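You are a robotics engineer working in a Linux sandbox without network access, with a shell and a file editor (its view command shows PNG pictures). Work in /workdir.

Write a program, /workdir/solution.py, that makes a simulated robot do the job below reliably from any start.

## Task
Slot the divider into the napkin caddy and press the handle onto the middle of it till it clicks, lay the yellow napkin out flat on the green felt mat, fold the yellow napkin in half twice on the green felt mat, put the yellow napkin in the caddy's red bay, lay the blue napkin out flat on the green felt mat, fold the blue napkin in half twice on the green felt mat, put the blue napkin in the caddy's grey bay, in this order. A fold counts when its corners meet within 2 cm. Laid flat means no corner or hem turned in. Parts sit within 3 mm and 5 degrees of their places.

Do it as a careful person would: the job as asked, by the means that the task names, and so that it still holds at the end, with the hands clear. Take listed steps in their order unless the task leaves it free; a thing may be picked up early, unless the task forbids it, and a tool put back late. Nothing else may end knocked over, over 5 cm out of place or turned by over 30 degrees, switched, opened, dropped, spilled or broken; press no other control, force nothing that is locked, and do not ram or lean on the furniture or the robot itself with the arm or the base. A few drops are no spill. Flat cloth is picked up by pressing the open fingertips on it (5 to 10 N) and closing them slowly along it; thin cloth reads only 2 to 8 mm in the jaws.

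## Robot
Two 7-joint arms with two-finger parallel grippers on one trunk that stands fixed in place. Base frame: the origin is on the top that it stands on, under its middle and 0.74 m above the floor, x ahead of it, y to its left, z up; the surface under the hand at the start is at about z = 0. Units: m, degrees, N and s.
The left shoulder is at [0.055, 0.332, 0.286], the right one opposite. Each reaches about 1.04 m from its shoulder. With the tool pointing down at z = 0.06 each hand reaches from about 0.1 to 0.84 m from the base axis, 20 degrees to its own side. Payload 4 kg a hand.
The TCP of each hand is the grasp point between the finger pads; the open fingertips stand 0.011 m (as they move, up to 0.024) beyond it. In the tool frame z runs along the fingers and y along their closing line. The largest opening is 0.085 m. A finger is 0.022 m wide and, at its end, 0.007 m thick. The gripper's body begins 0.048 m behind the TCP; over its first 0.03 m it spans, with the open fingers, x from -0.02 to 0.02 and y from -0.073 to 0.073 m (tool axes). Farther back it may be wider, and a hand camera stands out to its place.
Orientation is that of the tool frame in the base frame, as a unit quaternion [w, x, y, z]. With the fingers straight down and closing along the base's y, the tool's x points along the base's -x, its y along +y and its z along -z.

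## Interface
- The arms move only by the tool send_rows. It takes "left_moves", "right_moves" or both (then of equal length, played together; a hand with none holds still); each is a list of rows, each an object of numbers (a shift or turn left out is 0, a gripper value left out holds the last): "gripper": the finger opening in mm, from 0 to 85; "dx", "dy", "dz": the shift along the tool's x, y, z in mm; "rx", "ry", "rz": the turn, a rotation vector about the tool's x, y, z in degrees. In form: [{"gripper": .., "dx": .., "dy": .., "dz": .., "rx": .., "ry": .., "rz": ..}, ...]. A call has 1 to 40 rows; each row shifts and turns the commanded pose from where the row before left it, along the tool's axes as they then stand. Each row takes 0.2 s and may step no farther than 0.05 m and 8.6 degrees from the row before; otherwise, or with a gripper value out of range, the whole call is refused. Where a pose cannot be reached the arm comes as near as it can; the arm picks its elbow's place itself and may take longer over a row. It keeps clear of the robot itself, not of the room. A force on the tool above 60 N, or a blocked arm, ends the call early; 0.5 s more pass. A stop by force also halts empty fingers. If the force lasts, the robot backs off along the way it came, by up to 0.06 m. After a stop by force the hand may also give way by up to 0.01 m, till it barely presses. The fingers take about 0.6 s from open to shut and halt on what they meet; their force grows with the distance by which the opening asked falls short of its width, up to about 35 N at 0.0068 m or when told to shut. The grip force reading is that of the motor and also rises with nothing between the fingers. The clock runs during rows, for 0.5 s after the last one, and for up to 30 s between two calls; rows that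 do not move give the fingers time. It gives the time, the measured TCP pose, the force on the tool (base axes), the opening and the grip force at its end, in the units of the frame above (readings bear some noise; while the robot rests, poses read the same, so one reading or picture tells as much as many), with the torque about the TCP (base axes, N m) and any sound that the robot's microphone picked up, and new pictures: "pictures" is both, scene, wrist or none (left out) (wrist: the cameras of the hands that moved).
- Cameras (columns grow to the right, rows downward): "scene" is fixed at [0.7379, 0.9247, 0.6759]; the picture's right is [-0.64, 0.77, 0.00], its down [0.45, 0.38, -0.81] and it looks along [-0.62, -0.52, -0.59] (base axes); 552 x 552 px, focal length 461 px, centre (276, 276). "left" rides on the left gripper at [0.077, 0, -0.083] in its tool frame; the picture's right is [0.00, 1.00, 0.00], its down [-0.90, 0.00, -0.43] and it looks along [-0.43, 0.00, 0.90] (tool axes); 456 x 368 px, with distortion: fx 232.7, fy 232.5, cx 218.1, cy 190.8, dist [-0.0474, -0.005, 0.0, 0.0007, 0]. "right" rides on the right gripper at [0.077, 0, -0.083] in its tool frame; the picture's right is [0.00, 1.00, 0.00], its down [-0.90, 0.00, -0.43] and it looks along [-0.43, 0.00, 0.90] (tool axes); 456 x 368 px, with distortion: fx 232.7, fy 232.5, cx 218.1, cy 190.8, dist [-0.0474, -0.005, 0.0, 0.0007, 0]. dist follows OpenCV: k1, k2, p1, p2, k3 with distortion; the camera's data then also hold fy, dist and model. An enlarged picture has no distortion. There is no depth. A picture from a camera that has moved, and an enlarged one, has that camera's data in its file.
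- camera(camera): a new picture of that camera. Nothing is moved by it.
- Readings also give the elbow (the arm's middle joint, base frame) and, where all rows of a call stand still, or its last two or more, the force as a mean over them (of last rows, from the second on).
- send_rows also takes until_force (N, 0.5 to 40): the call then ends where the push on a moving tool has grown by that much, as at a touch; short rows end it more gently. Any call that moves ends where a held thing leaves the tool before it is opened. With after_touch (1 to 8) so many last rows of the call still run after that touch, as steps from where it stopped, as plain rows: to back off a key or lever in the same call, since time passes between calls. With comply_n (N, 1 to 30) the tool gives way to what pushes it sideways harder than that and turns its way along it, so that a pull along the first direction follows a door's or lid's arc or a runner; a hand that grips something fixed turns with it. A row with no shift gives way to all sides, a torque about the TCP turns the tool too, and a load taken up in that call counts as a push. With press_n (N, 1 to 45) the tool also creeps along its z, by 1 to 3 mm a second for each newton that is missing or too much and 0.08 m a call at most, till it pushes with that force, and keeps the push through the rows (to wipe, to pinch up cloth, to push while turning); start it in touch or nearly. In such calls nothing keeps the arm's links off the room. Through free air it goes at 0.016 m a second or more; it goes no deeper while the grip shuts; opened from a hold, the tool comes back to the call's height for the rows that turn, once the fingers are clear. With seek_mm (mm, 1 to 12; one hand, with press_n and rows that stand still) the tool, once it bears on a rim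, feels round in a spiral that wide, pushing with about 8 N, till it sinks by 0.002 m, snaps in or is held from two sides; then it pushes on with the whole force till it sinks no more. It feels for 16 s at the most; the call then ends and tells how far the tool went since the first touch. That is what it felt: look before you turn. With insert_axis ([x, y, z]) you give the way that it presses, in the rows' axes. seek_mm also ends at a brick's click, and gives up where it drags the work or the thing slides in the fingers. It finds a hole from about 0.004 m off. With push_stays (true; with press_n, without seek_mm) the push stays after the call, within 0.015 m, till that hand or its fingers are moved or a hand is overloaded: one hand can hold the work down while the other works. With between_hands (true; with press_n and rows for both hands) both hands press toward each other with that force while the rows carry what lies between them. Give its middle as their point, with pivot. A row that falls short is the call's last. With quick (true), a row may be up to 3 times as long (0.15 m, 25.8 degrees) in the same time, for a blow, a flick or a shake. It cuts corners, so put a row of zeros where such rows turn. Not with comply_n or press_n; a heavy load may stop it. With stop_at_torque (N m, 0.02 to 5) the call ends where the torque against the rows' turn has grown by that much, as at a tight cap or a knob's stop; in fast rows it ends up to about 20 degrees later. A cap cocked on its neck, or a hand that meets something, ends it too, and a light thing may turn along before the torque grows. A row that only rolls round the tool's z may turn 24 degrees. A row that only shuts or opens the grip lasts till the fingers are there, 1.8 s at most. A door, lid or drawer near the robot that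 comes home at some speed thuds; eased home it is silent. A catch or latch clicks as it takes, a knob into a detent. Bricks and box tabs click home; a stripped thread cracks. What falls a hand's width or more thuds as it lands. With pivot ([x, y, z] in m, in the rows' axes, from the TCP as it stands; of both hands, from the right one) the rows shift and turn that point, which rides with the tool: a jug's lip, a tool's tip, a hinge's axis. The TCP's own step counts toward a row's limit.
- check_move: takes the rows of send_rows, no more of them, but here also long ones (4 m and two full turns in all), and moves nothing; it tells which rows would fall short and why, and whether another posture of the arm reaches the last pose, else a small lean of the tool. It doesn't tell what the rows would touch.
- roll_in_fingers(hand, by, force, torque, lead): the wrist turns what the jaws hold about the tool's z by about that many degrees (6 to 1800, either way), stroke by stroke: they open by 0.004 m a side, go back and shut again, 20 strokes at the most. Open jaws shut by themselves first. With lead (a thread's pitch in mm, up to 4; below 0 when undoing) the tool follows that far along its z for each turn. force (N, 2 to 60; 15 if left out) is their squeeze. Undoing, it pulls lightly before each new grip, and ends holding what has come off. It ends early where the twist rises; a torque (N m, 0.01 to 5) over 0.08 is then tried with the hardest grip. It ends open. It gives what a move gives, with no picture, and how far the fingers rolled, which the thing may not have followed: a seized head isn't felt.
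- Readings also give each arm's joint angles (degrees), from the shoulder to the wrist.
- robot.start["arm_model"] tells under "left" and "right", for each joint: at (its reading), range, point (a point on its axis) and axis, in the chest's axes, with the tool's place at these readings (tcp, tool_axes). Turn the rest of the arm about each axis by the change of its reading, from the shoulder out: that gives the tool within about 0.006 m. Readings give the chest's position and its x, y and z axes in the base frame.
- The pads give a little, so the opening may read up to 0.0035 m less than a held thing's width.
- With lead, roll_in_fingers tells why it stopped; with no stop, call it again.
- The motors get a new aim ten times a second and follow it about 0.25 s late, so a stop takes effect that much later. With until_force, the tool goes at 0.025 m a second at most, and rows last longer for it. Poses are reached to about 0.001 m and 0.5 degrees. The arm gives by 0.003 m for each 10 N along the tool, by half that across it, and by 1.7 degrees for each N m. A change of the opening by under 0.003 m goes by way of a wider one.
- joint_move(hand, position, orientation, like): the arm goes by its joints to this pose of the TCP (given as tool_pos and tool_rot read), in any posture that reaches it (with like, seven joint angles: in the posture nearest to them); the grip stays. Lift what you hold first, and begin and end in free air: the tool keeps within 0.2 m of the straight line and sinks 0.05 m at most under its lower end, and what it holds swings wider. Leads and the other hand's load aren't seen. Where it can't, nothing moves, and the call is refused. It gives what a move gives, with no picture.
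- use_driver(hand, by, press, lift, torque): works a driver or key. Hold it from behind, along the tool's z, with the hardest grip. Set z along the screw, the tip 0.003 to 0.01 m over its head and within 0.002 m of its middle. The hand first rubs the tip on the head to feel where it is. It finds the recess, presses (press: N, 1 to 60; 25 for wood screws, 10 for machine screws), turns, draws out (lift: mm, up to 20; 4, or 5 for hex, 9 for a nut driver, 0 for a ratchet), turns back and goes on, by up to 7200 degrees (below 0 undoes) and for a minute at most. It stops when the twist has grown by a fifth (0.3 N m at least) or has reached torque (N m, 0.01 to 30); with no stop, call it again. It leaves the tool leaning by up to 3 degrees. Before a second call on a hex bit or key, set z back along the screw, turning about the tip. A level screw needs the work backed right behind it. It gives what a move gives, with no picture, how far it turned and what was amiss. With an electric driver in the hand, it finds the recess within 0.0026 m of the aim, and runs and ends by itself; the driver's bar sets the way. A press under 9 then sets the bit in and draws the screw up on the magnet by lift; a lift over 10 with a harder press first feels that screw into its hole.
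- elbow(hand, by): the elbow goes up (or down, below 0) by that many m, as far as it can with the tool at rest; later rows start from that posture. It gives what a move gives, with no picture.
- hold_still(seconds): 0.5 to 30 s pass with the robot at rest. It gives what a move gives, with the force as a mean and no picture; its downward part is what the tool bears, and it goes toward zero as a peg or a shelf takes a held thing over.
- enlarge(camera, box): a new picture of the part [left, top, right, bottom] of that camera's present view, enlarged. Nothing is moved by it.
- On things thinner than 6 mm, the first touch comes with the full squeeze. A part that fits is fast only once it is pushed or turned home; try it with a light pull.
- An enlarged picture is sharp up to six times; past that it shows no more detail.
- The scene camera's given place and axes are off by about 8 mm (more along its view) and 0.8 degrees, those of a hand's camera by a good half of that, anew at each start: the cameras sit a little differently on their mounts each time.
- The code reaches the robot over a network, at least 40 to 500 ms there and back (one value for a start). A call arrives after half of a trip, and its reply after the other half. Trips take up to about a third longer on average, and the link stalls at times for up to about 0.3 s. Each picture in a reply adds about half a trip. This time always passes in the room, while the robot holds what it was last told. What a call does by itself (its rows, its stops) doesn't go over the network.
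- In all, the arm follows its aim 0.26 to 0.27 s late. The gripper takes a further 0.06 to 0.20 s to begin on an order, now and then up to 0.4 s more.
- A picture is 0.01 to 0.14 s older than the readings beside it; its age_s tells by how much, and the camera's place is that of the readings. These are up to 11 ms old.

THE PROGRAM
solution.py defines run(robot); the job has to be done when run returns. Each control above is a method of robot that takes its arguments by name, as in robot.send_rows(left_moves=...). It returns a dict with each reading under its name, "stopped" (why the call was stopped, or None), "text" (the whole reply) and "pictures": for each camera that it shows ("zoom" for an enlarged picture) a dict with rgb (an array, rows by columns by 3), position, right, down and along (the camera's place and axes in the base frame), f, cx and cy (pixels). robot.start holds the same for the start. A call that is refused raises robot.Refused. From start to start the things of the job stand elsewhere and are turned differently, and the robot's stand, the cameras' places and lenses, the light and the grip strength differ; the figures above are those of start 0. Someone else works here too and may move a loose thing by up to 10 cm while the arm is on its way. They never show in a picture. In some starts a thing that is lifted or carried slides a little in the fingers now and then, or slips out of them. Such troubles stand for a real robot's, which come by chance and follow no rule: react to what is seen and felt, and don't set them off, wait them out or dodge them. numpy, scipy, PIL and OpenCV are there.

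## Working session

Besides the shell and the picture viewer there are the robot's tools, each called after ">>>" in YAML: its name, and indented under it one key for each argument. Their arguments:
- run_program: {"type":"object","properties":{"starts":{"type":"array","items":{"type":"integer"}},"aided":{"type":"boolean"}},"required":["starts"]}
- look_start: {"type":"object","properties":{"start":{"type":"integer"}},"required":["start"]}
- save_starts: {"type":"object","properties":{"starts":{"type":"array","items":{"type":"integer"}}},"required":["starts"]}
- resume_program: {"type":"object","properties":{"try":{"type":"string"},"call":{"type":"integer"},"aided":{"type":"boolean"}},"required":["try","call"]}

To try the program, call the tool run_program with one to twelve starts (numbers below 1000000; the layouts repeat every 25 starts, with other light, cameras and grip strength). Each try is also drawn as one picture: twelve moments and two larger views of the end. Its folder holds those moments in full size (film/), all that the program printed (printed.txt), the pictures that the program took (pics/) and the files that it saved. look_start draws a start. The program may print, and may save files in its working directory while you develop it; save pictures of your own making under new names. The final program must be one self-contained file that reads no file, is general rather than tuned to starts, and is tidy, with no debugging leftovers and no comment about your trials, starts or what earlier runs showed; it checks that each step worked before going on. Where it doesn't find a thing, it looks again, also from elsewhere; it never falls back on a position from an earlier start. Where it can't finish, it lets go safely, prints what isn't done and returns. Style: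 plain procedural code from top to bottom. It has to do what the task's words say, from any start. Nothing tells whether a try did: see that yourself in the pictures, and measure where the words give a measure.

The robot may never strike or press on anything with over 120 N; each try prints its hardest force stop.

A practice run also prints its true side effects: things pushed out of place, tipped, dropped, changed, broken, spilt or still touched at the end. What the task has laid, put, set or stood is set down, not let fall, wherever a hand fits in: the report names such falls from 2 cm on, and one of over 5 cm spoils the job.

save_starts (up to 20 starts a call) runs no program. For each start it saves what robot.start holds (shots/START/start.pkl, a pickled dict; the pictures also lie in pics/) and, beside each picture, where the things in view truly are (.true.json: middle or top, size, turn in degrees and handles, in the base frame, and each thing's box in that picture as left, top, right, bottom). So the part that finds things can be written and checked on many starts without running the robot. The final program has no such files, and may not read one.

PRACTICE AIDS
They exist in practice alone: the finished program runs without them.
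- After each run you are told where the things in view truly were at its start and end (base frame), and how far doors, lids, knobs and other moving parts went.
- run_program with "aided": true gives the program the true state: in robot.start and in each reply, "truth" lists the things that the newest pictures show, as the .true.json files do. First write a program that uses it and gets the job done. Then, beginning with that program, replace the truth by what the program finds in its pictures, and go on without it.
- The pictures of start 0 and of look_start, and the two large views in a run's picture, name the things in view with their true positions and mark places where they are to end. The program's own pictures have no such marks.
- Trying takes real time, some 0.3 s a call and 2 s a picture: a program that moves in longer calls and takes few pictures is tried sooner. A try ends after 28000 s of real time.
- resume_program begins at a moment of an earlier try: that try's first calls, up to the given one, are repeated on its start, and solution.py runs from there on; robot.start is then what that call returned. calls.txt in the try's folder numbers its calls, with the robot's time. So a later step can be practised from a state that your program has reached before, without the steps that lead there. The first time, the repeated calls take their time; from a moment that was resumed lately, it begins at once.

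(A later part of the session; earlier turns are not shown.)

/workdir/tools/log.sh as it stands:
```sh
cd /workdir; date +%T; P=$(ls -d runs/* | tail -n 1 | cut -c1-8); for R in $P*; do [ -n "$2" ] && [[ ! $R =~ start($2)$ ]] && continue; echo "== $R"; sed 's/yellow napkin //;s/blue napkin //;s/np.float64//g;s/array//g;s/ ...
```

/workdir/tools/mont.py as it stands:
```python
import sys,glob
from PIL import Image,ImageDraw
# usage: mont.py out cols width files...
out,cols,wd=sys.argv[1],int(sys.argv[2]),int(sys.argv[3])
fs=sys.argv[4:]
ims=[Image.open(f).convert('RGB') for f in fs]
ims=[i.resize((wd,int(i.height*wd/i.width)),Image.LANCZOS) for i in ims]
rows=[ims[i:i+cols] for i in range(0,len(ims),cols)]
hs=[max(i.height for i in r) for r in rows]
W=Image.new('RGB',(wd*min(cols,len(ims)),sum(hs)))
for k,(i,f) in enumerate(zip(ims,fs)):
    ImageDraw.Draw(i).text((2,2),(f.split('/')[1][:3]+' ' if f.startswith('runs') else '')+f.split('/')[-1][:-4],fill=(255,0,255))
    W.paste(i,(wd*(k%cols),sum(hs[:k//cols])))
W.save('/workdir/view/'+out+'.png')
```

>>> run_program:
  starts: [201,202,203,205,210,223]
  aided: true

```text
start 201: the program ran to its end; ended at 333 s after 137 calls; force stops 0; side effects: none; picture: runs/035_start201/film.png
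truly, at the start (base frame, m): napkin caddy middle [0.131, 0.664, 0.02], turned -84.0 degrees; caddy divider middle [0.215, 0.674, 0.044], turned -84.0 degrees; caddy handle middle [0.041, 0.655, 0.017], turned -74.0 degrees; yellow napkin middle [0.398, 0.154, 0.018], its own corners [[0.379, 0.054, 0.001], [0.441, 0.123, 0.001], [0.346, 0.256, 0.007], [0.353, 0.126, 0.001]], 31% lying open; green felt mat top [0.25, 0.375, 0.003], turned 90.0 degrees; caddy's red bay top [0.041, 0.654, 0.006], turned -84.0 degrees; blue napkin middle [0.13, 0.07, 0.017], its own corners [[0.137, 0.017, 0.001], [0.049, 0.093, 0.01], [0.035, 0.152, 0.002], [0.24, 0.125, 0.001]], 39% lying open; caddy's grey bay top [0.221, 0.674, 0.006], turned -84.0 degrees; teal sock middle [0.27, -0.11, 0.004], its own corners (two of the hem, then the upper outer ends) [[0.413, -0.142, 0.005], [0.276, -0.044, 0.005], [0.119, -0.122, 0.006], [0.147, -0.172, 0.007]], the middle of its top edge [0.299, -0.114, 0.001], 100% lying open; teal sock middle [0.27, -0.215, 0.004], its own corners (two of the hem, then the upper outer ends) [[0.413, -0.247, 0.005], [0.276, -0.149, 0.005], [0.119, -0.227, 0.006], [0.147, -0.277, 0.007]], the middle of its top edge [0.299, -0.219, 0.001], 100% lying open
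truly, at the end (base frame, m): napkin caddy middle [0.131, 0.664, 0.02], turned -84.0 degrees; caddy divider middle [0.215, 0.674, 0.044], turned -84.0 degrees; caddy handle middle [0.041, 0.655, 0.017], turned -74.0 degrees; yellow napkin middle [0.271, 0.371, 0.01], its own corners [[0.369, 0.258, 0.004], [0.341, 0.455, 0.006], [0.174, 0.434, 0.009], [0.142, 0.273, 0.004]], 71% lying open; green felt mat top [0.25, 0.375, 0.003], turned 90.0 degrees; caddy's red bay top [0.041, 0.654, 0.006], turned -84.0 degrees; blue napkin middle [0.13, 0.07, 0.017], its own corners [[0.137, 0.017, 0.001], [0.049, 0.093, 0.01], [0.035, 0.152, 0.002], [0.24, 0.125, 0.001]], 39% lying open; caddy's grey bay top [0.221, 0.674, 0.006], turned -84.0 degrees; teal sock middle [0.27, -0.11, 0.004], its own corners (two of the hem, then the upper outer ends) [[0.413, -0.142, 0.005], [0.276, -0.044, 0.005], [0.119, -0.122, 0.006], [0.147, -0.172, 0.007]], the middle of its top edge [0.299, -0.114, 0.001], 100% lying open; teal sock middle [0.27, -0.215, 0.004], its own corners (two of the hem, then the upper outer ends) [[0.413, -0.247, 0.005], [0.276, -0.149, 0.005], [0.119, -0.227, 0.006], [0.147, -0.277, 0.007]], the middle of its top edge [0.299, -0.219, 0.001], 100% lying open

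start 202: the program ran to its end; ended at 330 s after 214 calls; force stops 0; side effects: none; picture: runs/035_start202/film.png
truly, at the start (base frame, m): napkin caddy middle [0.242, 0.663, 0.02], turned 90.0 degrees; caddy divider middle [0.157, 0.663, 0.044], turned 90.0 degrees; caddy handle middle [0.332, 0.664, 0.017], turned 100.0 degrees; yellow napkin middle [0.361, 0.134, 0.015], its own corners [[0.42, 0.04, 0.001], [0.43, 0.131, 0.001], [0.247, 0.202, 0.006], [0.325, 0.079, 0.001]], 31% lying open; green felt mat top [0.25, 0.375, 0.003], turned 90.0 degrees; caddy's red bay top [0.333, 0.664, 0.006], turned 90.0 degrees; blue napkin middle [0.112, 0.113, 0.019], its own corners [[0.101, 0.076, 0.001], [0.017, 0.142, 0.028], [0.082, 0.211, 0.007], [0.158, 0.114, 0.003]], 32% lying open; caddy's grey bay top [0.152, 0.663, 0.006], turned 90.0 degrees; teal sock middle [0.27, -0.11, 0.004], its own corners (two of the hem, then the upper outer ends) [[0.413, -0.142, 0.005], [0.276, -0.044, 0.005], [0.119, -0.122, 0.006], [0.147, -0.172, 0.007]], the middle of its top edge [0.299, -0.114, 0.001], 100% lying open; teal sock middle [0.27, -0.215, 0.004], its own corners (two of the hem, then the upper outer ends) [[0.413, -0.247, 0.005], [0.276, -0.149, 0.005], [0.119, -0.227, 0.006], [0.147, -0.277, 0.007]], the middle of its top edge [0.299, -0.219, 0.001], 100% lying open
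truly, at the end (base frame, m): napkin caddy middle [0.242, 0.663, 0.02], turned 90.0 degrees; caddy divider middle [0.157, 0.663, 0.044], turned 90.0 degrees; caddy handle middle [0.332, 0.664, 0.017], turned 100.0 degrees; yellow napkin middle [0.357, 0.136, 0.015], its own corners [[0.42, 0.044, 0.001], [0.43, 0.131, 0.001], [0.254, 0.216, 0.004], [0.327, 0.078, 0.001]], 31% lying open; green felt mat top [0.25, 0.375, 0.003], turned 90.0 degrees; caddy's red bay top [0.333, 0.664, 0.006], turned 90.0 degrees; blue napkin middle [0.112, 0.113, 0.019], its own corners [[0.101, 0.076, 0.001], [0.017, 0.142, 0.028], [0.082, 0.211, 0.007], [0.158, 0.114, 0.003]], 32% lying open; caddy's grey bay top [0.152, 0.663, 0.006], turned 90.0 degrees; teal sock middle [0.27, -0.11, 0.004], its own corners (two of the hem, then the upper outer ends) [[0.413, -0.142, 0.005], [0.276, -0.044, 0.005], [0.119, -0.122, 0.006], [0.147, -0.172, 0.007]], the middle of its top edge [0.299, -0.114, 0.001], 100% lying open; teal sock middle [0.27, -0.215, 0.004], its own corners (two of the hem, then the upper outer ends) [[0.413, -0.247, 0.005], [0.276, -0.149, 0.005], [0.119, -0.227, 0.006], [0.147, -0.277, 0.007]], the middle of its top edge [0.299, -0.219, 0.001], 100% lying open

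start 203: the program ran to its end; ended at 338 s after 122 calls; force stops 1, the hardest at 60 N; side effects: none; picture: runs/035_start203/film.png
truly, at the start (base frame, m): napkin caddy middle [0.216, 0.725, 0.02], turned 90.0 degrees; caddy divider middle [0.131, 0.726, 0.044], turned 90.0 degrees; caddy handle middle [0.306, 0.725, 0.017], turned 100.0 degrees; yellow napkin middle [0.381, 0.18, 0.02], its own corners [[0.356, 0.071, 0.001], [0.432, 0.139, 0.002], [0.328, 0.29, 0.006], [0.326, 0.157, 0.001]], 28% lying open; green felt mat top [0.25, 0.425, 0.003], turned 90.0 degrees; caddy's red bay top [0.307, 0.725, 0.006], turned 90.0 degrees; blue napkin middle [0.108, 0.119, 0.017], its own corners [[0.115, 0.084, 0.01], [0.019, 0.133, 0.009], [0.034, 0.212, 0.003], [0.212, 0.145, 0.001]], 37% lying open; caddy's grey bay top [0.126, 0.726, 0.006], turned 90.0 degrees; teal sock middle [0.27, -0.06, 0.004], its own corners (two of the hem, then the upper outer ends) [[0.413, -0.092, 0.005], [0.276, 0.006, 0.005], [0.119, -0.072, 0.006], [0.147, -0.122, 0.007]], the middle of its top edge [0.299, -0.064, 0.001], 100% lying open; teal sock middle [0.27, -0.165, 0.004], its own corners (two of the hem, then the upper outer ends) [[0.413, -0.197, 0.005], [0.276, -0.099, 0.005], [0.119, -0.177, 0.006], [0.147, -0.227, 0.007]], the middle of its top edge [0.299, -0.169, 0.001], 100% lying open
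truly, at the end (base frame, m): napkin caddy middle [0.216, 0.725, 0.02], turned 90.0 degrees; caddy divider middle [0.131, 0.726, 0.044], turned 90.0 degrees; caddy handle middle [0.306, 0.725, 0.017], turned 100.0 degrees; yellow napkin middle [0.284, 0.436, 0.018], its own corners [[0.335, 0.544, 0.004], [0.306, 0.334, 0.004], [0.234, 0.337, 0.009], [0.34, 0.362, 0.004]], 33% lying open; green felt mat top [0.25, 0.425, 0.003], turned 90.0 degrees; caddy's red bay top [0.307, 0.725, 0.006], turned 90.0 degrees; blue napkin middle [0.108, 0.119, 0.017], its own corners [[0.115, 0.084, 0.01], [0.019, 0.133, 0.009], [0.034, 0.212, 0.003], [0.212, 0.145, 0.001]], 37% lying open; caddy's grey bay top [0.126, 0.726, 0.006], turned 90.0 degrees; teal sock middle [0.27, -0.06, 0.004], its own corners (two of the hem, then the upper outer ends) [[0.413, -0.092, 0.005], [0.276, 0.006, 0.005], [0.119, -0.072, 0.006], [0.147, -0.122, 0.007]], the middle of its top edge [0.299, -0.064, 0.001], 100% lying open; teal sock middle [0.27, -0.165, 0.004], its own corners (two of the hem, then the upper outer ends) [[0.413, -0.197, 0.005], [0.276, -0.099, 0.005], [0.119, -0.177, 0.006], [0.147, -0.227, 0.007]], the middle of its top edge [0.299, -0.169, 0.001], 100% lying open

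start 205: the program ran to its end; ended at 219 s after 85 calls; force stops 0; side effects: none; picture: runs/035_start205/film.png
truly, at the start (base frame, m): napkin caddy middle [0.213, 0.721, 0.02], turned 91.0 degrees; caddy divider middle [0.128, 0.719, 0.044], turned 91.0 degrees; caddy handle middle [0.303, 0.722, 0.017], turned 101.0 degrees; yellow napkin middle [0.325, 0.15, 0.016], its own corners [[0.305, 0.053, 0.001], [0.35, 0.122, 0.001], [0.27, 0.259, 0.005], [0.267, 0.125, 0.001]], 30% lying open; green felt mat top [0.2, 0.425, 0.003], turned 90.0 degrees; caddy's red bay top [0.304, 0.722, 0.006], turned 91.0 degrees; blue napkin middle [0.069, 0.118, 0.018], its own corners [[0.088, 0.096, 0.01], [-0.014, 0.076, 0.029], [-0.027, 0.206, 0.001], [0.171, 0.178, 0.001]], 37% lying open; caddy's grey bay top [0.122, 0.719, 0.006], turned 91.0 degrees; teal sock middle [0.22, -0.06, 0.004], its own corners (two of the hem, then the upper outer ends) [[0.363, -0.092, 0.005], [0.226, 0.006, 0.005], [0.069, -0.072, 0.006], [0.097, -0.122, 0.007]], the middle of its top edge [0.249, -0.064, 0.001], 100% lying open; teal sock middle [0.22, -0.165, 0.004], its own corners (two of the hem, then the upper outer ends) [[0.363, -0.197, 0.005], [0.226, -0.099, 0.005], [0.069, -0.177, 0.006], [0.097, -0.227, 0.007]], the middle of its top edge [0.249, -0.169, 0.001], 100% lying open
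truly, at the end (base frame, m): napkin caddy middle [0.213, 0.721, 0.02], turned 91.0 degrees; caddy divider middle [0.128, 0.719, 0.044], turned 91.0 degrees; caddy handle middle [0.303, 0.722, 0.017], turned 101.0 degrees; yellow napkin middle [0.233, 0.398, 0.009], its own corners [[0.113, 0.535, 0.005], [0.115, 0.296, 0.025], [0.343, 0.26, 0.004], [0.332, 0.51, 0.004]], 73% lying open; green felt mat top [0.2, 0.425, 0.003], turned 90.0 degrees; caddy's red bay top [0.304, 0.722, 0.006], turned 91.0 degrees; blue napkin middle [0.069, 0.118, 0.018], its own corners [[0.088, 0.096, 0.01], [-0.014, 0.076, 0.029], [-0.027, 0.206, 0.001], [0.171, 0.178, 0.001]], 37% lying open; teal sock middle [0.22, -0.06, 0.004], its own corners (two of the hem, then the upper outer ends) [[0.363, -0.092, 0.005], [0.226, 0.006, 0.005], [0.069, -0.072, 0.006], [0.097, -0.122, 0.007]], the middle of its top edge [0.249, -0.064, 0.001], 100% lying open

start 210: the program ran to its end; ended at 367 s after 147 calls; force stops 0; side effects: none; picture: runs/035_start210/film.png
truly, at the start (base frame, m): napkin caddy middle [0.098, 0.705, 0.02], turned 87.0 degrees; caddy divider middle [0.014, 0.709, 0.044], turned 87.0 degrees; caddy handle middle [0.188, 0.7, 0.017], turned 97.0 degrees; yellow napkin middle [0.37, 0.168, 0.017], its own corners [[0.353, 0.068, 0.001], [0.415, 0.13, 0.001], [0.318, 0.276, 0.007], [0.304, 0.157, 0.001]], 30% lying open; green felt mat top [0.2, 0.425, 0.003], turned 90.0 degrees; caddy's red bay top [0.189, 0.7, 0.006], turned 87.0 degrees; blue napkin middle [0.054, 0.138, 0.017], its own corners [[0.043, 0.101, 0.004], [-0.028, 0.18, 0.005], [0.016, 0.257, 0.004], [0.159, 0.144, 0.001]], 35% lying open; caddy's grey bay top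 [0.008, 0.71, 0.006], turned 87.0 degrees; teal sock middle [0.22, -0.06, 0.004], its own corners (two of the hem, then the upper outer ends) [[0.363, -0.092, 0.005], [0.226, 0.006, 0.005], [0.069, -0.072, 0.006], [0.097, -0.122, 0.007]], the middle of its top edge [0.249, -0.064, 0.001], 100% lying open; teal sock middle [0.22, -0.165, 0.004], its own corners (two of the hem, then the upper outer ends) [[0.363, -0.197, 0.005], [0.226, -0.099, 0.005], [0.069, -0.177, 0.006], [0.097, -0.227, 0.007]], the middle of its top edge [0.249, -0.169, 0.001], 100% lying open
truly, at the end (base frame, m): napkin caddy middle [0.098, 0.705, 0.02], turned 87.0 degrees; caddy divider middle [0.014, 0.709, 0.044], turned 87.0 degrees; caddy handle middle [0.188, 0.7, 0.017], turned 97.0 degrees; yellow napkin middle [0.31, 0.379, 0.012], its own corners [[0.306, 0.567, 0.012], [0.363, 0.358, 0.015], [0.354, 0.233, 0.013], [0.355, 0.324, 0.008]], 32% lying open; green felt mat top [0.2, 0.425, 0.003], turned 90.0 degrees; caddy's red bay top [0.189, 0.7, 0.006], turned 87.0 degrees; blue napkin middle [0.054, 0.138, 0.017], its own corners [[0.043, 0.101, 0.004], [-0.028, 0.18, 0.005], [0.016, 0.257, 0.004], [0.159, 0.144, 0.001]], 35% lying open; caddy's grey bay top [0.008, 0.71, 0.006], turned 87.0 degrees; teal sock middle [0.22, -0.06, 0.004], its own corners (two of the hem, then the upper outer ends) [[0.363, -0.092, 0.005], [0.226, 0.006, 0.005], [0.069, -0.072, 0.006], [0.097, -0.122, 0.007]], the middle of its top edge [0.249, -0.064, 0.001], 100% lying open; teal sock middle [0.22, -0.165, 0.004], its own corners (two of the hem, then the upper outer ends) [[0.363, -0.197, 0.005], [0.226, -0.099, 0.005], [0.069, -0.177, 0.006], [0.097, -0.227, 0.007]], the middle of its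 top edge [0.249, -0.169, 0.001], 100% lying open

start 223: the program ran to its end; ended at 172 s after 66 calls; force stops 0; side effects: yellow napkin is still touched; picture: runs/035_start223/film.png
truly, at the start (base frame, m): napkin caddy middle [0.179, 0.733, 0.02], turned 89.0 degrees; caddy divider middle [0.094, 0.735, 0.044], turned 89.0 degrees; caddy handle middle [0.269, 0.731, 0.017], turned 99.0 degrees; yellow napkin middle [0.332, 0.228, 0.018], its own corners [[0.328, 0.128, 0.002], [0.365, 0.202, 0.001], [0.273, 0.337, 0.007], [0.279, 0.2, 0.001]], 31% lying open; green felt mat top [0.2, 0.425, 0.003], turned 90.0 degrees; caddy's red bay top [0.27, 0.731, 0.006], turned 89.0 degrees; blue napkin middle [0.065, 0.148, 0.016], its own corners [[0.068, 0.134, 0.001], [-0.012, 0.195, 0.02], [0.013, 0.252, 0.003], [0.176, 0.157, 0.001]], 36% lying open; caddy's grey bay top [0.089, 0.735, 0.006], turned 89.0 degrees; teal sock middle [0.22, -0.06, 0.004], its own corners (two of the hem, then the upper outer ends) [[0.363, -0.092, 0.005], [0.226, 0.006, 0.005], [0.069, -0.072, 0.006], [0.097, -0.122, 0.007]], the middle of its top edge [0.249, -0.064, 0.001], 100% lying open; teal sock middle [0.22, -0.165, 0.004], its own corners (two of the hem, then the upper outer ends) [[0.363, -0.197, 0.005], [0.226, -0.099, 0.005], [0.069, -0.177, 0.006], [0.097, -0.227, 0.007]], the middle of its top edge [0.249, -0.169, 0.001], 100% lying open
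truly, at the end (base frame, m): napkin caddy middle [0.179, 0.733, 0.02], turned 89.0 degrees; caddy divider middle [0.094, 0.735, 0.044], turned 89.0 degrees; caddy handle middle [0.269, 0.731, 0.017], turned 99.0 degrees; yellow napkin middle [0.348, 0.373, 0.009], its own corners [[0.365, 0.201, 0.014], [0.233, 0.35, 0.004], [0.373, 0.549, 0.029], [0.26, 0.39, 0.004]], 42% lying open; green felt mat top [0.2, 0.425, 0.003], turned 90.0 degrees; caddy's red bay top [0.27, 0.731, 0.006], turned 89.0 degrees; blue napkin middle [0.065, 0.148, 0.016], its own corners [[0.068, 0.134, 0.001], [-0.012, 0.195, 0.02], [0.013, 0.252, 0.003], [0.176, 0.157, 0.001]], 36% lying open; teal sock middle [0.22, -0.06, 0.004], its own corners (two of the hem, then the upper outer ends) [[0.363, -0.092, 0.005], [0.226, 0.006, 0.005], [0.069, -0.072, 0.006], [0.097, -0.122, 0.007]], the middle of its top edge [0.249, -0.064, 0.001], 100% lying open; teal sock middle [0.22, -0.165, 0.004], its own corners (two of the hem, then the upper outer ends) [[0.363, -0.197, 0.005], [0.226, -0.099, 0.005], [0.069, -0.177, 0.006], [0.097, -0.227, 0.007]], the middle of its top edge [0.249, -0.169, 0.001], 100% lying open
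```

```bash
cd /workdir && bash tools/log.sh "ERROR|along|area|MARK flat| lay " '' 200
```

```text
17:17:04
== runs/035_start201
[20 45s] along 0
[25 58s] area 0.0219 gap 0.1743 off 0.1857
[36 87s] area 0.0357 gap 0.1449 off 0.0749
[41 102s] ERROR Setback('the right hand has no cloth') lay_flat:1324 > open_up:1266 > spread_by_pair:1220 > pinch:1153 > check_hold:1145
[49 120s] area 0.0341 gap 0.145 off 0.0792
[56 146s] lay 0.119 -1.0 10.1484 [([ 0.41 , 0.4759, 0.012 , 45.213 , 0. , 0. ]), ([ 0.41 , 0.2378, 0.012 , 134.9718, 0. , 0. ])]
[65 161s] area 0.0361 gap 0.1712 off 0.1581
[71 183s] lay 0.0813 1.0 12.5465 [([ 0.1618, 0.4381, 0.012 , 135.0264, -16.9627, -16.9784]), ([ 0.1618, 0.2756, 0.012 , 45.2662, -14.7182, 2.1944])]
[80 199s] area 0.0497 gap 0.0718 off 0.0096
[85 218s] ERROR Setback('no clear way for the arms') run:1458 > lay_flat:1324 > open_up:1266 > trail:1240 > move:265
[93 232s] area 0.0511 gap 0.0873 off 0.0252
[98 244s] ERROR Setback('no clear way for the arms') run:1458 > lay_flat:1324 > open_up:1266 > trail:1240 > move:265
[106 258s] area 0.0515 gap 0.0798 off 0.0176
[110 271s] ERROR Setback('no clear way for the arms') run:1458 > lay_flat:1324 > open_up:1266 > trail:1240 > move:265
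[118 285s] area 0.052 gap 0.0814 off 0.018
[122 300s] ERROR Setback('no clear way for the arms') run:1458 > lay_flat:1324 > open_up:1266 > trail:1240 > move:265
[130 315s] area 0.0519 gap 0.0789 off 0.0147
[134 327s] ERROR Setback('no clear way for the arms') run:1458 > lay_flat:1324 > open_up:1266 > trail:1240 > move:265
== runs/035_start202
[20 44s] along 1
[25 57s] area 0.0208 gap 0.1859 off 0.3187
[31 73s] ERROR Setback('no clear way for the arms') run:1458 > lay_flat:1324 > open_up:1266 > trail:1240 > move:265
[39 86s] area 0.0204 gap 0.192 off 0.3081
[39 86s] ERROR Setback('no clear way for the arms') open_up:1266 > trail:1239 > pinch:1150 > touch_down:1133 > travel:299
[45 94s] area 0.0205 gap 0.1913 off 0.3064
[45 94s] ERROR Setback('no clear way for the arms') open_up:1266 > trail:1239 > pinch:1150 > touch_down:1133 > travel:299
[51 103s] area 0.0204 gap 0.1916 off 0.3075
[51 103s] ERROR Setback('no clear way for the arms') open_up:1266 > trail:1239 > pinch:1150 > touch_down:1133 > travel:299
[57 111s] area 0.0205 gap 0.1913 off 0.3069
[57 111s] ERROR Setback('no clear way for the arms') open_up:1266 > trail:1239 > pinch:1150 > touch_down:1133 > travel:299
[63 119s] area 0.0204 gap 0.1918 off 0.3086
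[63 119s] ERROR Setback('no clear way for the arms') open_up:1266 > trail:1239 > pinch:1150 > touch_down:1133 > travel:299
[69 128s] area 0.0205 gap 0.1914 off 0.3072
[69 128s] ERROR Setback('no clear way for the arms') open_up:1266 > trail:1239 > pinch:1150 > touch_down:1133 > travel:299
[75 136s] area 0.0204 gap 0.1918 off 0.3077
[75 136s] ERROR Setback('no clear way for the arms') open_up:1266 > trail:1239 > pinch:1150 > touch_down:1133 > travel:299
[81 144s] area 0.0203 gap 0.1919 off 0.3085
[81 144s] ERROR Setback('no clear way for the arms') open_up:1266 > trail:1239 > pinch:1150 > touch_down:1133 > travel:299
[87 152s] area 0.0205 gap 0.1915 off 0.3075
[87 152s] ERROR Setback('no clear way for the arms') open_up:1266 > trail:1239 > pinch:1150 > touch_down:1133 > travel:299
[93 161s] area 0.0205 gap 0.1912 off 0.3068
[93 161s] ERROR Setback('no clear way for the arms') open_up:1266 > trail:1239 > pinch:1150 > touch_down:1133 > travel:299
[99 169s] area 0.0205 gap 0.1911 off 0.3065
[99 169s] ERROR Setback('no clear way for the arms') open_up:1266 > trail:1239 > pinch:1150 > touch_down:1133 > travel:299
[105 177s] area 0.0203 gap 0.1918 off 0.3085
[105 177s] ERROR Setback('no clear way for the arms') open_up:1266 > trail:1239 > pinch:1150 > touch_down:1133 > travel:299
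[111 186s] area 0.0204 gap 0.1917 off 0.3087
[111 186s] ERROR Setback('no clear way for the arms') open_up:1266 > trail:1239 > pinch:1150 > touch_down:1133 > travel:299
[117 194s] area 0.0205 gap 0.1916 off 0.3074
[117 194s] ERROR Setback('no clear way for the arms') open_up:1266 > trail:1239 > pinch:1150 > touch_down:1133 > travel:299
[123 202s] area 0.0206 gap 0.1909 off 0.3067
[123 202s] ERROR Setback('no clear way for the arms') open_up:1266 > trail:1239 > pinch:1150 > touch_down:1133 > travel:299
[129 211s] area 0.0205 gap 0.1914 off 0.307
[129 211s] ERROR Setback('no clear way for the arms') open_up:1266 > trail:1239 > pinch:1150 > touch_down:1133 > travel:299
[135 219s] area 0.0206 gap 0.1912 off 0.3058
[135 219s] ERROR Setback('no clear way for the arms') open_up:1266 > trail:1239 > pinch:1150 > touch_down:1133 > travel:299
[141 227s] area 0.0205 gap 0.1914 off 0.3072
[141 227s] ERROR Setback('no clear way for the arms') open_up:1266 > trail:1239 > pinch:1150 > touch_down:1133 > travel:299
[147 236s] area 0.0204 gap 0.1918 off 0.3084
[147 236s] ERROR Setback('no clear way for the arms') open_up:1266 > trail:1239 > pinch:1150 > touch_down:1133 > travel:299
[153 244s] area 0.0204 gap 0.1919 off 0.3081
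[153 244s] ERROR Setback('no clear way for the arms') open_up:1266 > trail:1239 > pinch:1150 > touch_down:1133 > travel:299
[159 252s] area 0.0205 gap 0.1914 off 0.3074
[159 252s] ERROR Setback('no clear way for the arms') open_up:1266 > trail:1239 > pinch:1150 > touch_down:1133 > travel:299
[165 260s] area 0.0205 gap 0.1914 off 0.3065
[165 260s] ERROR Setback('no clear way for the arms') open_up:1266 > trail:1239 > pinch:1150 > touch_down:1133 > travel:299
[171 269s] area 0.0205 gap 0.191 off 0.3062
[171 269s] ERROR Setback('no clear way for the arms') open_up:1266 > trail:1239 > pinch:1150 > touch_down:1133 > travel:299
[177 277s] area 0.0205 gap 0.1917 off 0.3077
[177 277s] ERROR Setback('no clear way for the arms') open_up:1266 > trail:1239 > pinch:1150 > touch_down:1133 > travel:299
[183 286s] area 0.0204 gap 0.1917 off 0.3072
[183 286s] ERROR Setback('no clear way for the arms') open_up:1266 > trail:1239 > pinch:1150 > touch_down:1133 > travel:299
[189 294s] area 0.0205 gap 0.1916 off 0.3071
[189 294s] ERROR Setback('no clear way for the arms') open_up:1266 > trail:1239 > pinch:1150 > touch_down:1133 > travel:299
[195 302s] area 0.0204 gap 0.1916 off 0.308
[195 302s] ERROR Setback('no clear way for the arms') open_up:1266 > trail:1239 > pinch:1150 > touch_down:1133 > travel:299
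[201 310s] area 0.0204 gap 0.192 off 0.3079
[201 310s] ERROR Setback('no clear way for the arms') open_up:1266 > trail:1239 > pinch:1150 > touch_down:1133 > travel:299
[207 318s] area 0.0204 gap 0.1916 off 0.3077
[207 318s] ERROR Setback('no clear way for the arms') open_up:1266 > trail:1239 > pinch:1150 > touch_down:1133 > travel:299
[213 327s] area 0.0204 gap 0.1864 off 0.3335
[213 327s] ERROR Setback('no clear way for the arms') open_up:1266 > trail:1239 > pinch:1150 > touch_down:1133 > travel:299
== runs/035_start203
[20 50s] along 0
[25 64s] area 0.0182 gap 0.2161 off 0.2635
[32 88s] ERROR Setback('stopped in row 3 (left hand): the force on the tool passed its limit at 60 N (the readings are from after the stop); the commanded pose is now the measured one') lay_flat:1324 
[42 119s] area 0.0189 gap 0.1951 off 0.134
[49 147s] lay 0.1063 1.0 8.768 [([ 0.1598, 0.5131, 0.012 , 135.0521, -8.4776, -8.493 ]), ([ 0.1598, 0.3004, 0.012 , 45.2309, -20.9142, -4.0441])]
[58 164s] area 0.0335 gap 0.1407 off 0.005
[65 188s] lay 0.1117 1.0 8.1186 [([ 0.1598, 0.5185, 0.012 , 134.9199, -8.4971, -8.4734]), ([ 0.1598, 0.295 , 0.012 , 45.1161, -20.9223, -4.0022])]
[74 204s] area 0.0321 gap 0.1419 off -0.0085
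[86 236s] area 0.0285 gap 0.203 off 0.1417
[92 251s] ERROR Setback('stopped in row 5 (right hand): the held thing left the tool; the commanded pose is now the measured one') lay_flat:1324 > open_up:1266 > spread_by_pair:1221 > move:266 > play:
[101 270s] area 0.0292 gap 0.1977 off 0.1267
[113 305s] area 0.0291 gap 0.1855 off 0.1411
[121 336s] ERROR Setback('the does not come to lie flat') run:1458 > lay_flat:1325
== runs/035_start205
[20 46s] along 0
[25 58s] area 0.021 gap 0.1833 off 0.2755
[39 96s] area 0.0271 gap 0.1286 off 0.1297
[51 130s] area 0.0253 gap 0.193 off 0.1439
[57 154s] lay 0.172 -1.0 3.693 [([ 0.3623, 0.5477, 0.012 , 44.9224, 0. , 0. ]), ([ 0.3623, 0.2038, 0.012 , 130.9699, 0. , 0. ])]
[66 170s] area 0.0256 gap 0.1928 off 0.0099
[73 192s] lay 0.1054 1.0 21.6091 [([ 0.128 , 0.5111, 0.012 , 134.8135, -2.3106, -14.7004]), ([ 0.128 , 0.3003, 0.012 , 29.904 , -34.8503, 7.643 ])]
[82 208s] area 0.0546 gap 0.0407 off 0.0025
[84 218s] ERROR Setback('the left hand fell short of its aim') spread_by_pair:1220 > pinch:1150 > touch_down:1134 > move:266 > play:248
[85 219s] ERROR Setback('the left hand fell short of its aim') run:1459 > clear_hands:1338 > play:248
== runs/035_start210
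[20 46s] along 1
[25 58s] area 0.0206 gap 0.2006 off 0.2652
[38 90s] area 0.029 gap 0.1885 off 0.0456
[50 119s] area 0.0351 gap 0.1168 off 0.1164
[57 136s] lay 0.1634 -1.0 3.6976 [([ 0.3613, 0.5403, 0.012 , 45.0721, 0. , 0. ]), ([ 0.3613, 0.2136, 0.012 , 134.822 , 0. , 0. ])]
[66 152s] area 0.0339 gap 0.1652 off 0.0075
[73 174s] lay 0.171 -1.0 3.7253 [([ 0.3613, 0.548 , 0.012 , 45.134 , 0. , 0. ]), ([ 0.3613, 0.2059, 0.012 , 134.6105, 0. , 0. ])]
[82 190s] area 0.0318 gap 0.1744 off 0.0039
[94 223s] area 0.0213 gap 0.2201 off 0.1636
[106 258s] area 0.023 gap 0.1999 off 0.0007
[113 280s] lay 0.121 1.0 18.4415 [([ 0.128 , 0.5279, 0.012 , 135.1145, -8.4683, -8.5022]), ([ 0.128 , 0.286 , 0.012 , 45.0101, -35.6379, -1.7033])]
[122 296s] area 0.0208 gap 0.1571 off 0.0701
[131 321s] ERROR Setback('the does not come to lie flat') run:1458 > lay_flat:1325
[137 332s] area 0.0232 gap 0.1744 off 0.1371
[146 365s] ERROR Setback('the does not come to lie flat') run:1458 > lay_flat:1325
== runs/035_start223
[20 46s] along 0
[25 60s] area 0.0222 gap 0.1845 off 0.1753
[33 87s] lay 0.1364 -1.0 4.9245 [([ 0.41 , 0.5433, 0.012 , 44.9662, 0. , 0. ]), ([ 0.41 , 0.2705, 0.012 , -45.0101, 0. , 0. ])]
[42 104s] area 0.0317 gap 0.1594 off 0.0684
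[49 133s] lay 0.1498 -1.0 5.7589 [([ 0.3613, 0.5268, 0.012 , 45.2221, 0. , 0. ]), ([ 0.3613, 0.2271, 0.012 , 134.9279, 0. , 0. ])]
[58 149s] area 0.0277 gap 0.1712 off 0.0226
[63 168s] ERROR Setback('the left hand has no cloth') lay_flat:1324 > open_up:1266 > spread_by_pair:1220 > pinch:1153 > check_hold:1145
[66 172s] ERROR Setback('stopped in row 3 (left hand): the held thing left the tool; the commanded pose is now the measured one') run:1459 > clear_hands:1338 > play:245
```

```bash
cd /workdir && python3 tools/mont.py a 7 270 $(ls runs/035_start201/d/*pick* | head -n 5) $(ls runs/035_start223/d/*pick* | head -n 3) $(ls runs/035_start203/d/*pick* | head -n 7) $(ls runs/035_start205/d/*pick*) $(ls runs/035_start210/d/*pick* | head -n 8); grep -E "^(2[6-9]|3[0-3]) " runs/035_start203/calls.log | cut -c1-200; grep -E "^8[345] " runs/035_start205/calls.log | cut -c1-200
```

```text
26 69.2 pinch>touch_down>travel [17]  L 349.0,293.4,112.0 w48.3 F-0.6,-0.2,1.4 j19/-19 R 340.0,172.5,113.4 w47.8 F0.2,-0.1,-0.3 j37/17  
27 71.7 pinch>touch_down>move [8]  L 349.4,288.2,30.7 w48.3 F-1.0,0.4,0.8 j39/-28 R 344.7,181.4,32.3 w48.6 F0.0,-0.5,0.0 j47/20  
28 73.0 spread_by_pair>pinch>touch_down [3] {'press_n': 6} L 350.2,286.0,27.2 w48.8 F-0.5,2.0,4.3 j39/-28 R 345.8,182.8,25.3 w48.6 F-0.2,-0.7,0.3 j48/19  
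29 74.5 spread_by_pair>pinch>touch_down [3] {'press_n': 6} L 350.5,285.9,27.0 w49.4 F0.0,1.7,5.9 j40/-28 R 346.4,184.7,23.2 w48.7 F-0.6,-1.4,7.0 j49/19  
30 82.6 open_up>spread_by_pair>pinch [5] {'press_n': 6} L 350.7,286.8,30.5 w5.2 F0.7,0.6,6.0 j39/-27 R 347.8,184.4,28.3 w2.3 F1.1,0.3,7.2 j48/19  
31 86.7 open_up>spread_by_pair>move [16]  L 320.3,445.5,303.2 w2.3 F-0.5,-3.3,-0.1 j6/2 R 314.6,330.5,300.8 w2.3 F1.3,3.6,0.7 j50/27  
32 88.1 open_up>spread_by_pair>move [35] {'until_force': 2.2} L 317.0,447.1,304.1 w2.3 F-0.1,-0.1,0.3 j6/1 R 314.8,326.6,301.2 w2.3 F0.3,-0.1,-0.3 j49/27 stopped in row 3 (left hand): the force on the
33 97.0 clear_hands [40] {'until_force': 6} L 318.6,446.8,108.0 w2.3 F-0.4,0.0,-0.2 j24/2 R 314.8,326.4,105.8 w2.3 F0.1,0.0,0.9 j55/25  {'stops so far': '1, the hardest at 60 N'}
83 216.5 pinch>touch_down>travel [31]  L 340.7,280.1,112.1 w48.3 F-0.6,0.2,0.7 j29/-29 R 143.6,300.5,112.0 w48.2 F-0.3,-0.2,-0.2 j60/14  
84 217.5 pinch>touch_down>move [8]  L 339.1,280.9,97.1 w48.3 F0.2,0.9,-0.6 j31/-28 R 144.0,300.9,109.8 w48.2 F0.4,0.5,-0.2 j61/14  {'right hand out of reach, approached as far as the arm can': "row 2 
85 219.2 clear_hands [7]  L 338.4,279.1,136.7 w48.3 F-0.6,0.2,0.3 j26/-31 R 142.9,300.9,148.0 w48.2 F0.2,-0.9,0.1 j59/14  {'right hand out of reach, approached as far as the arm can': "row 5 (row 5: t
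```

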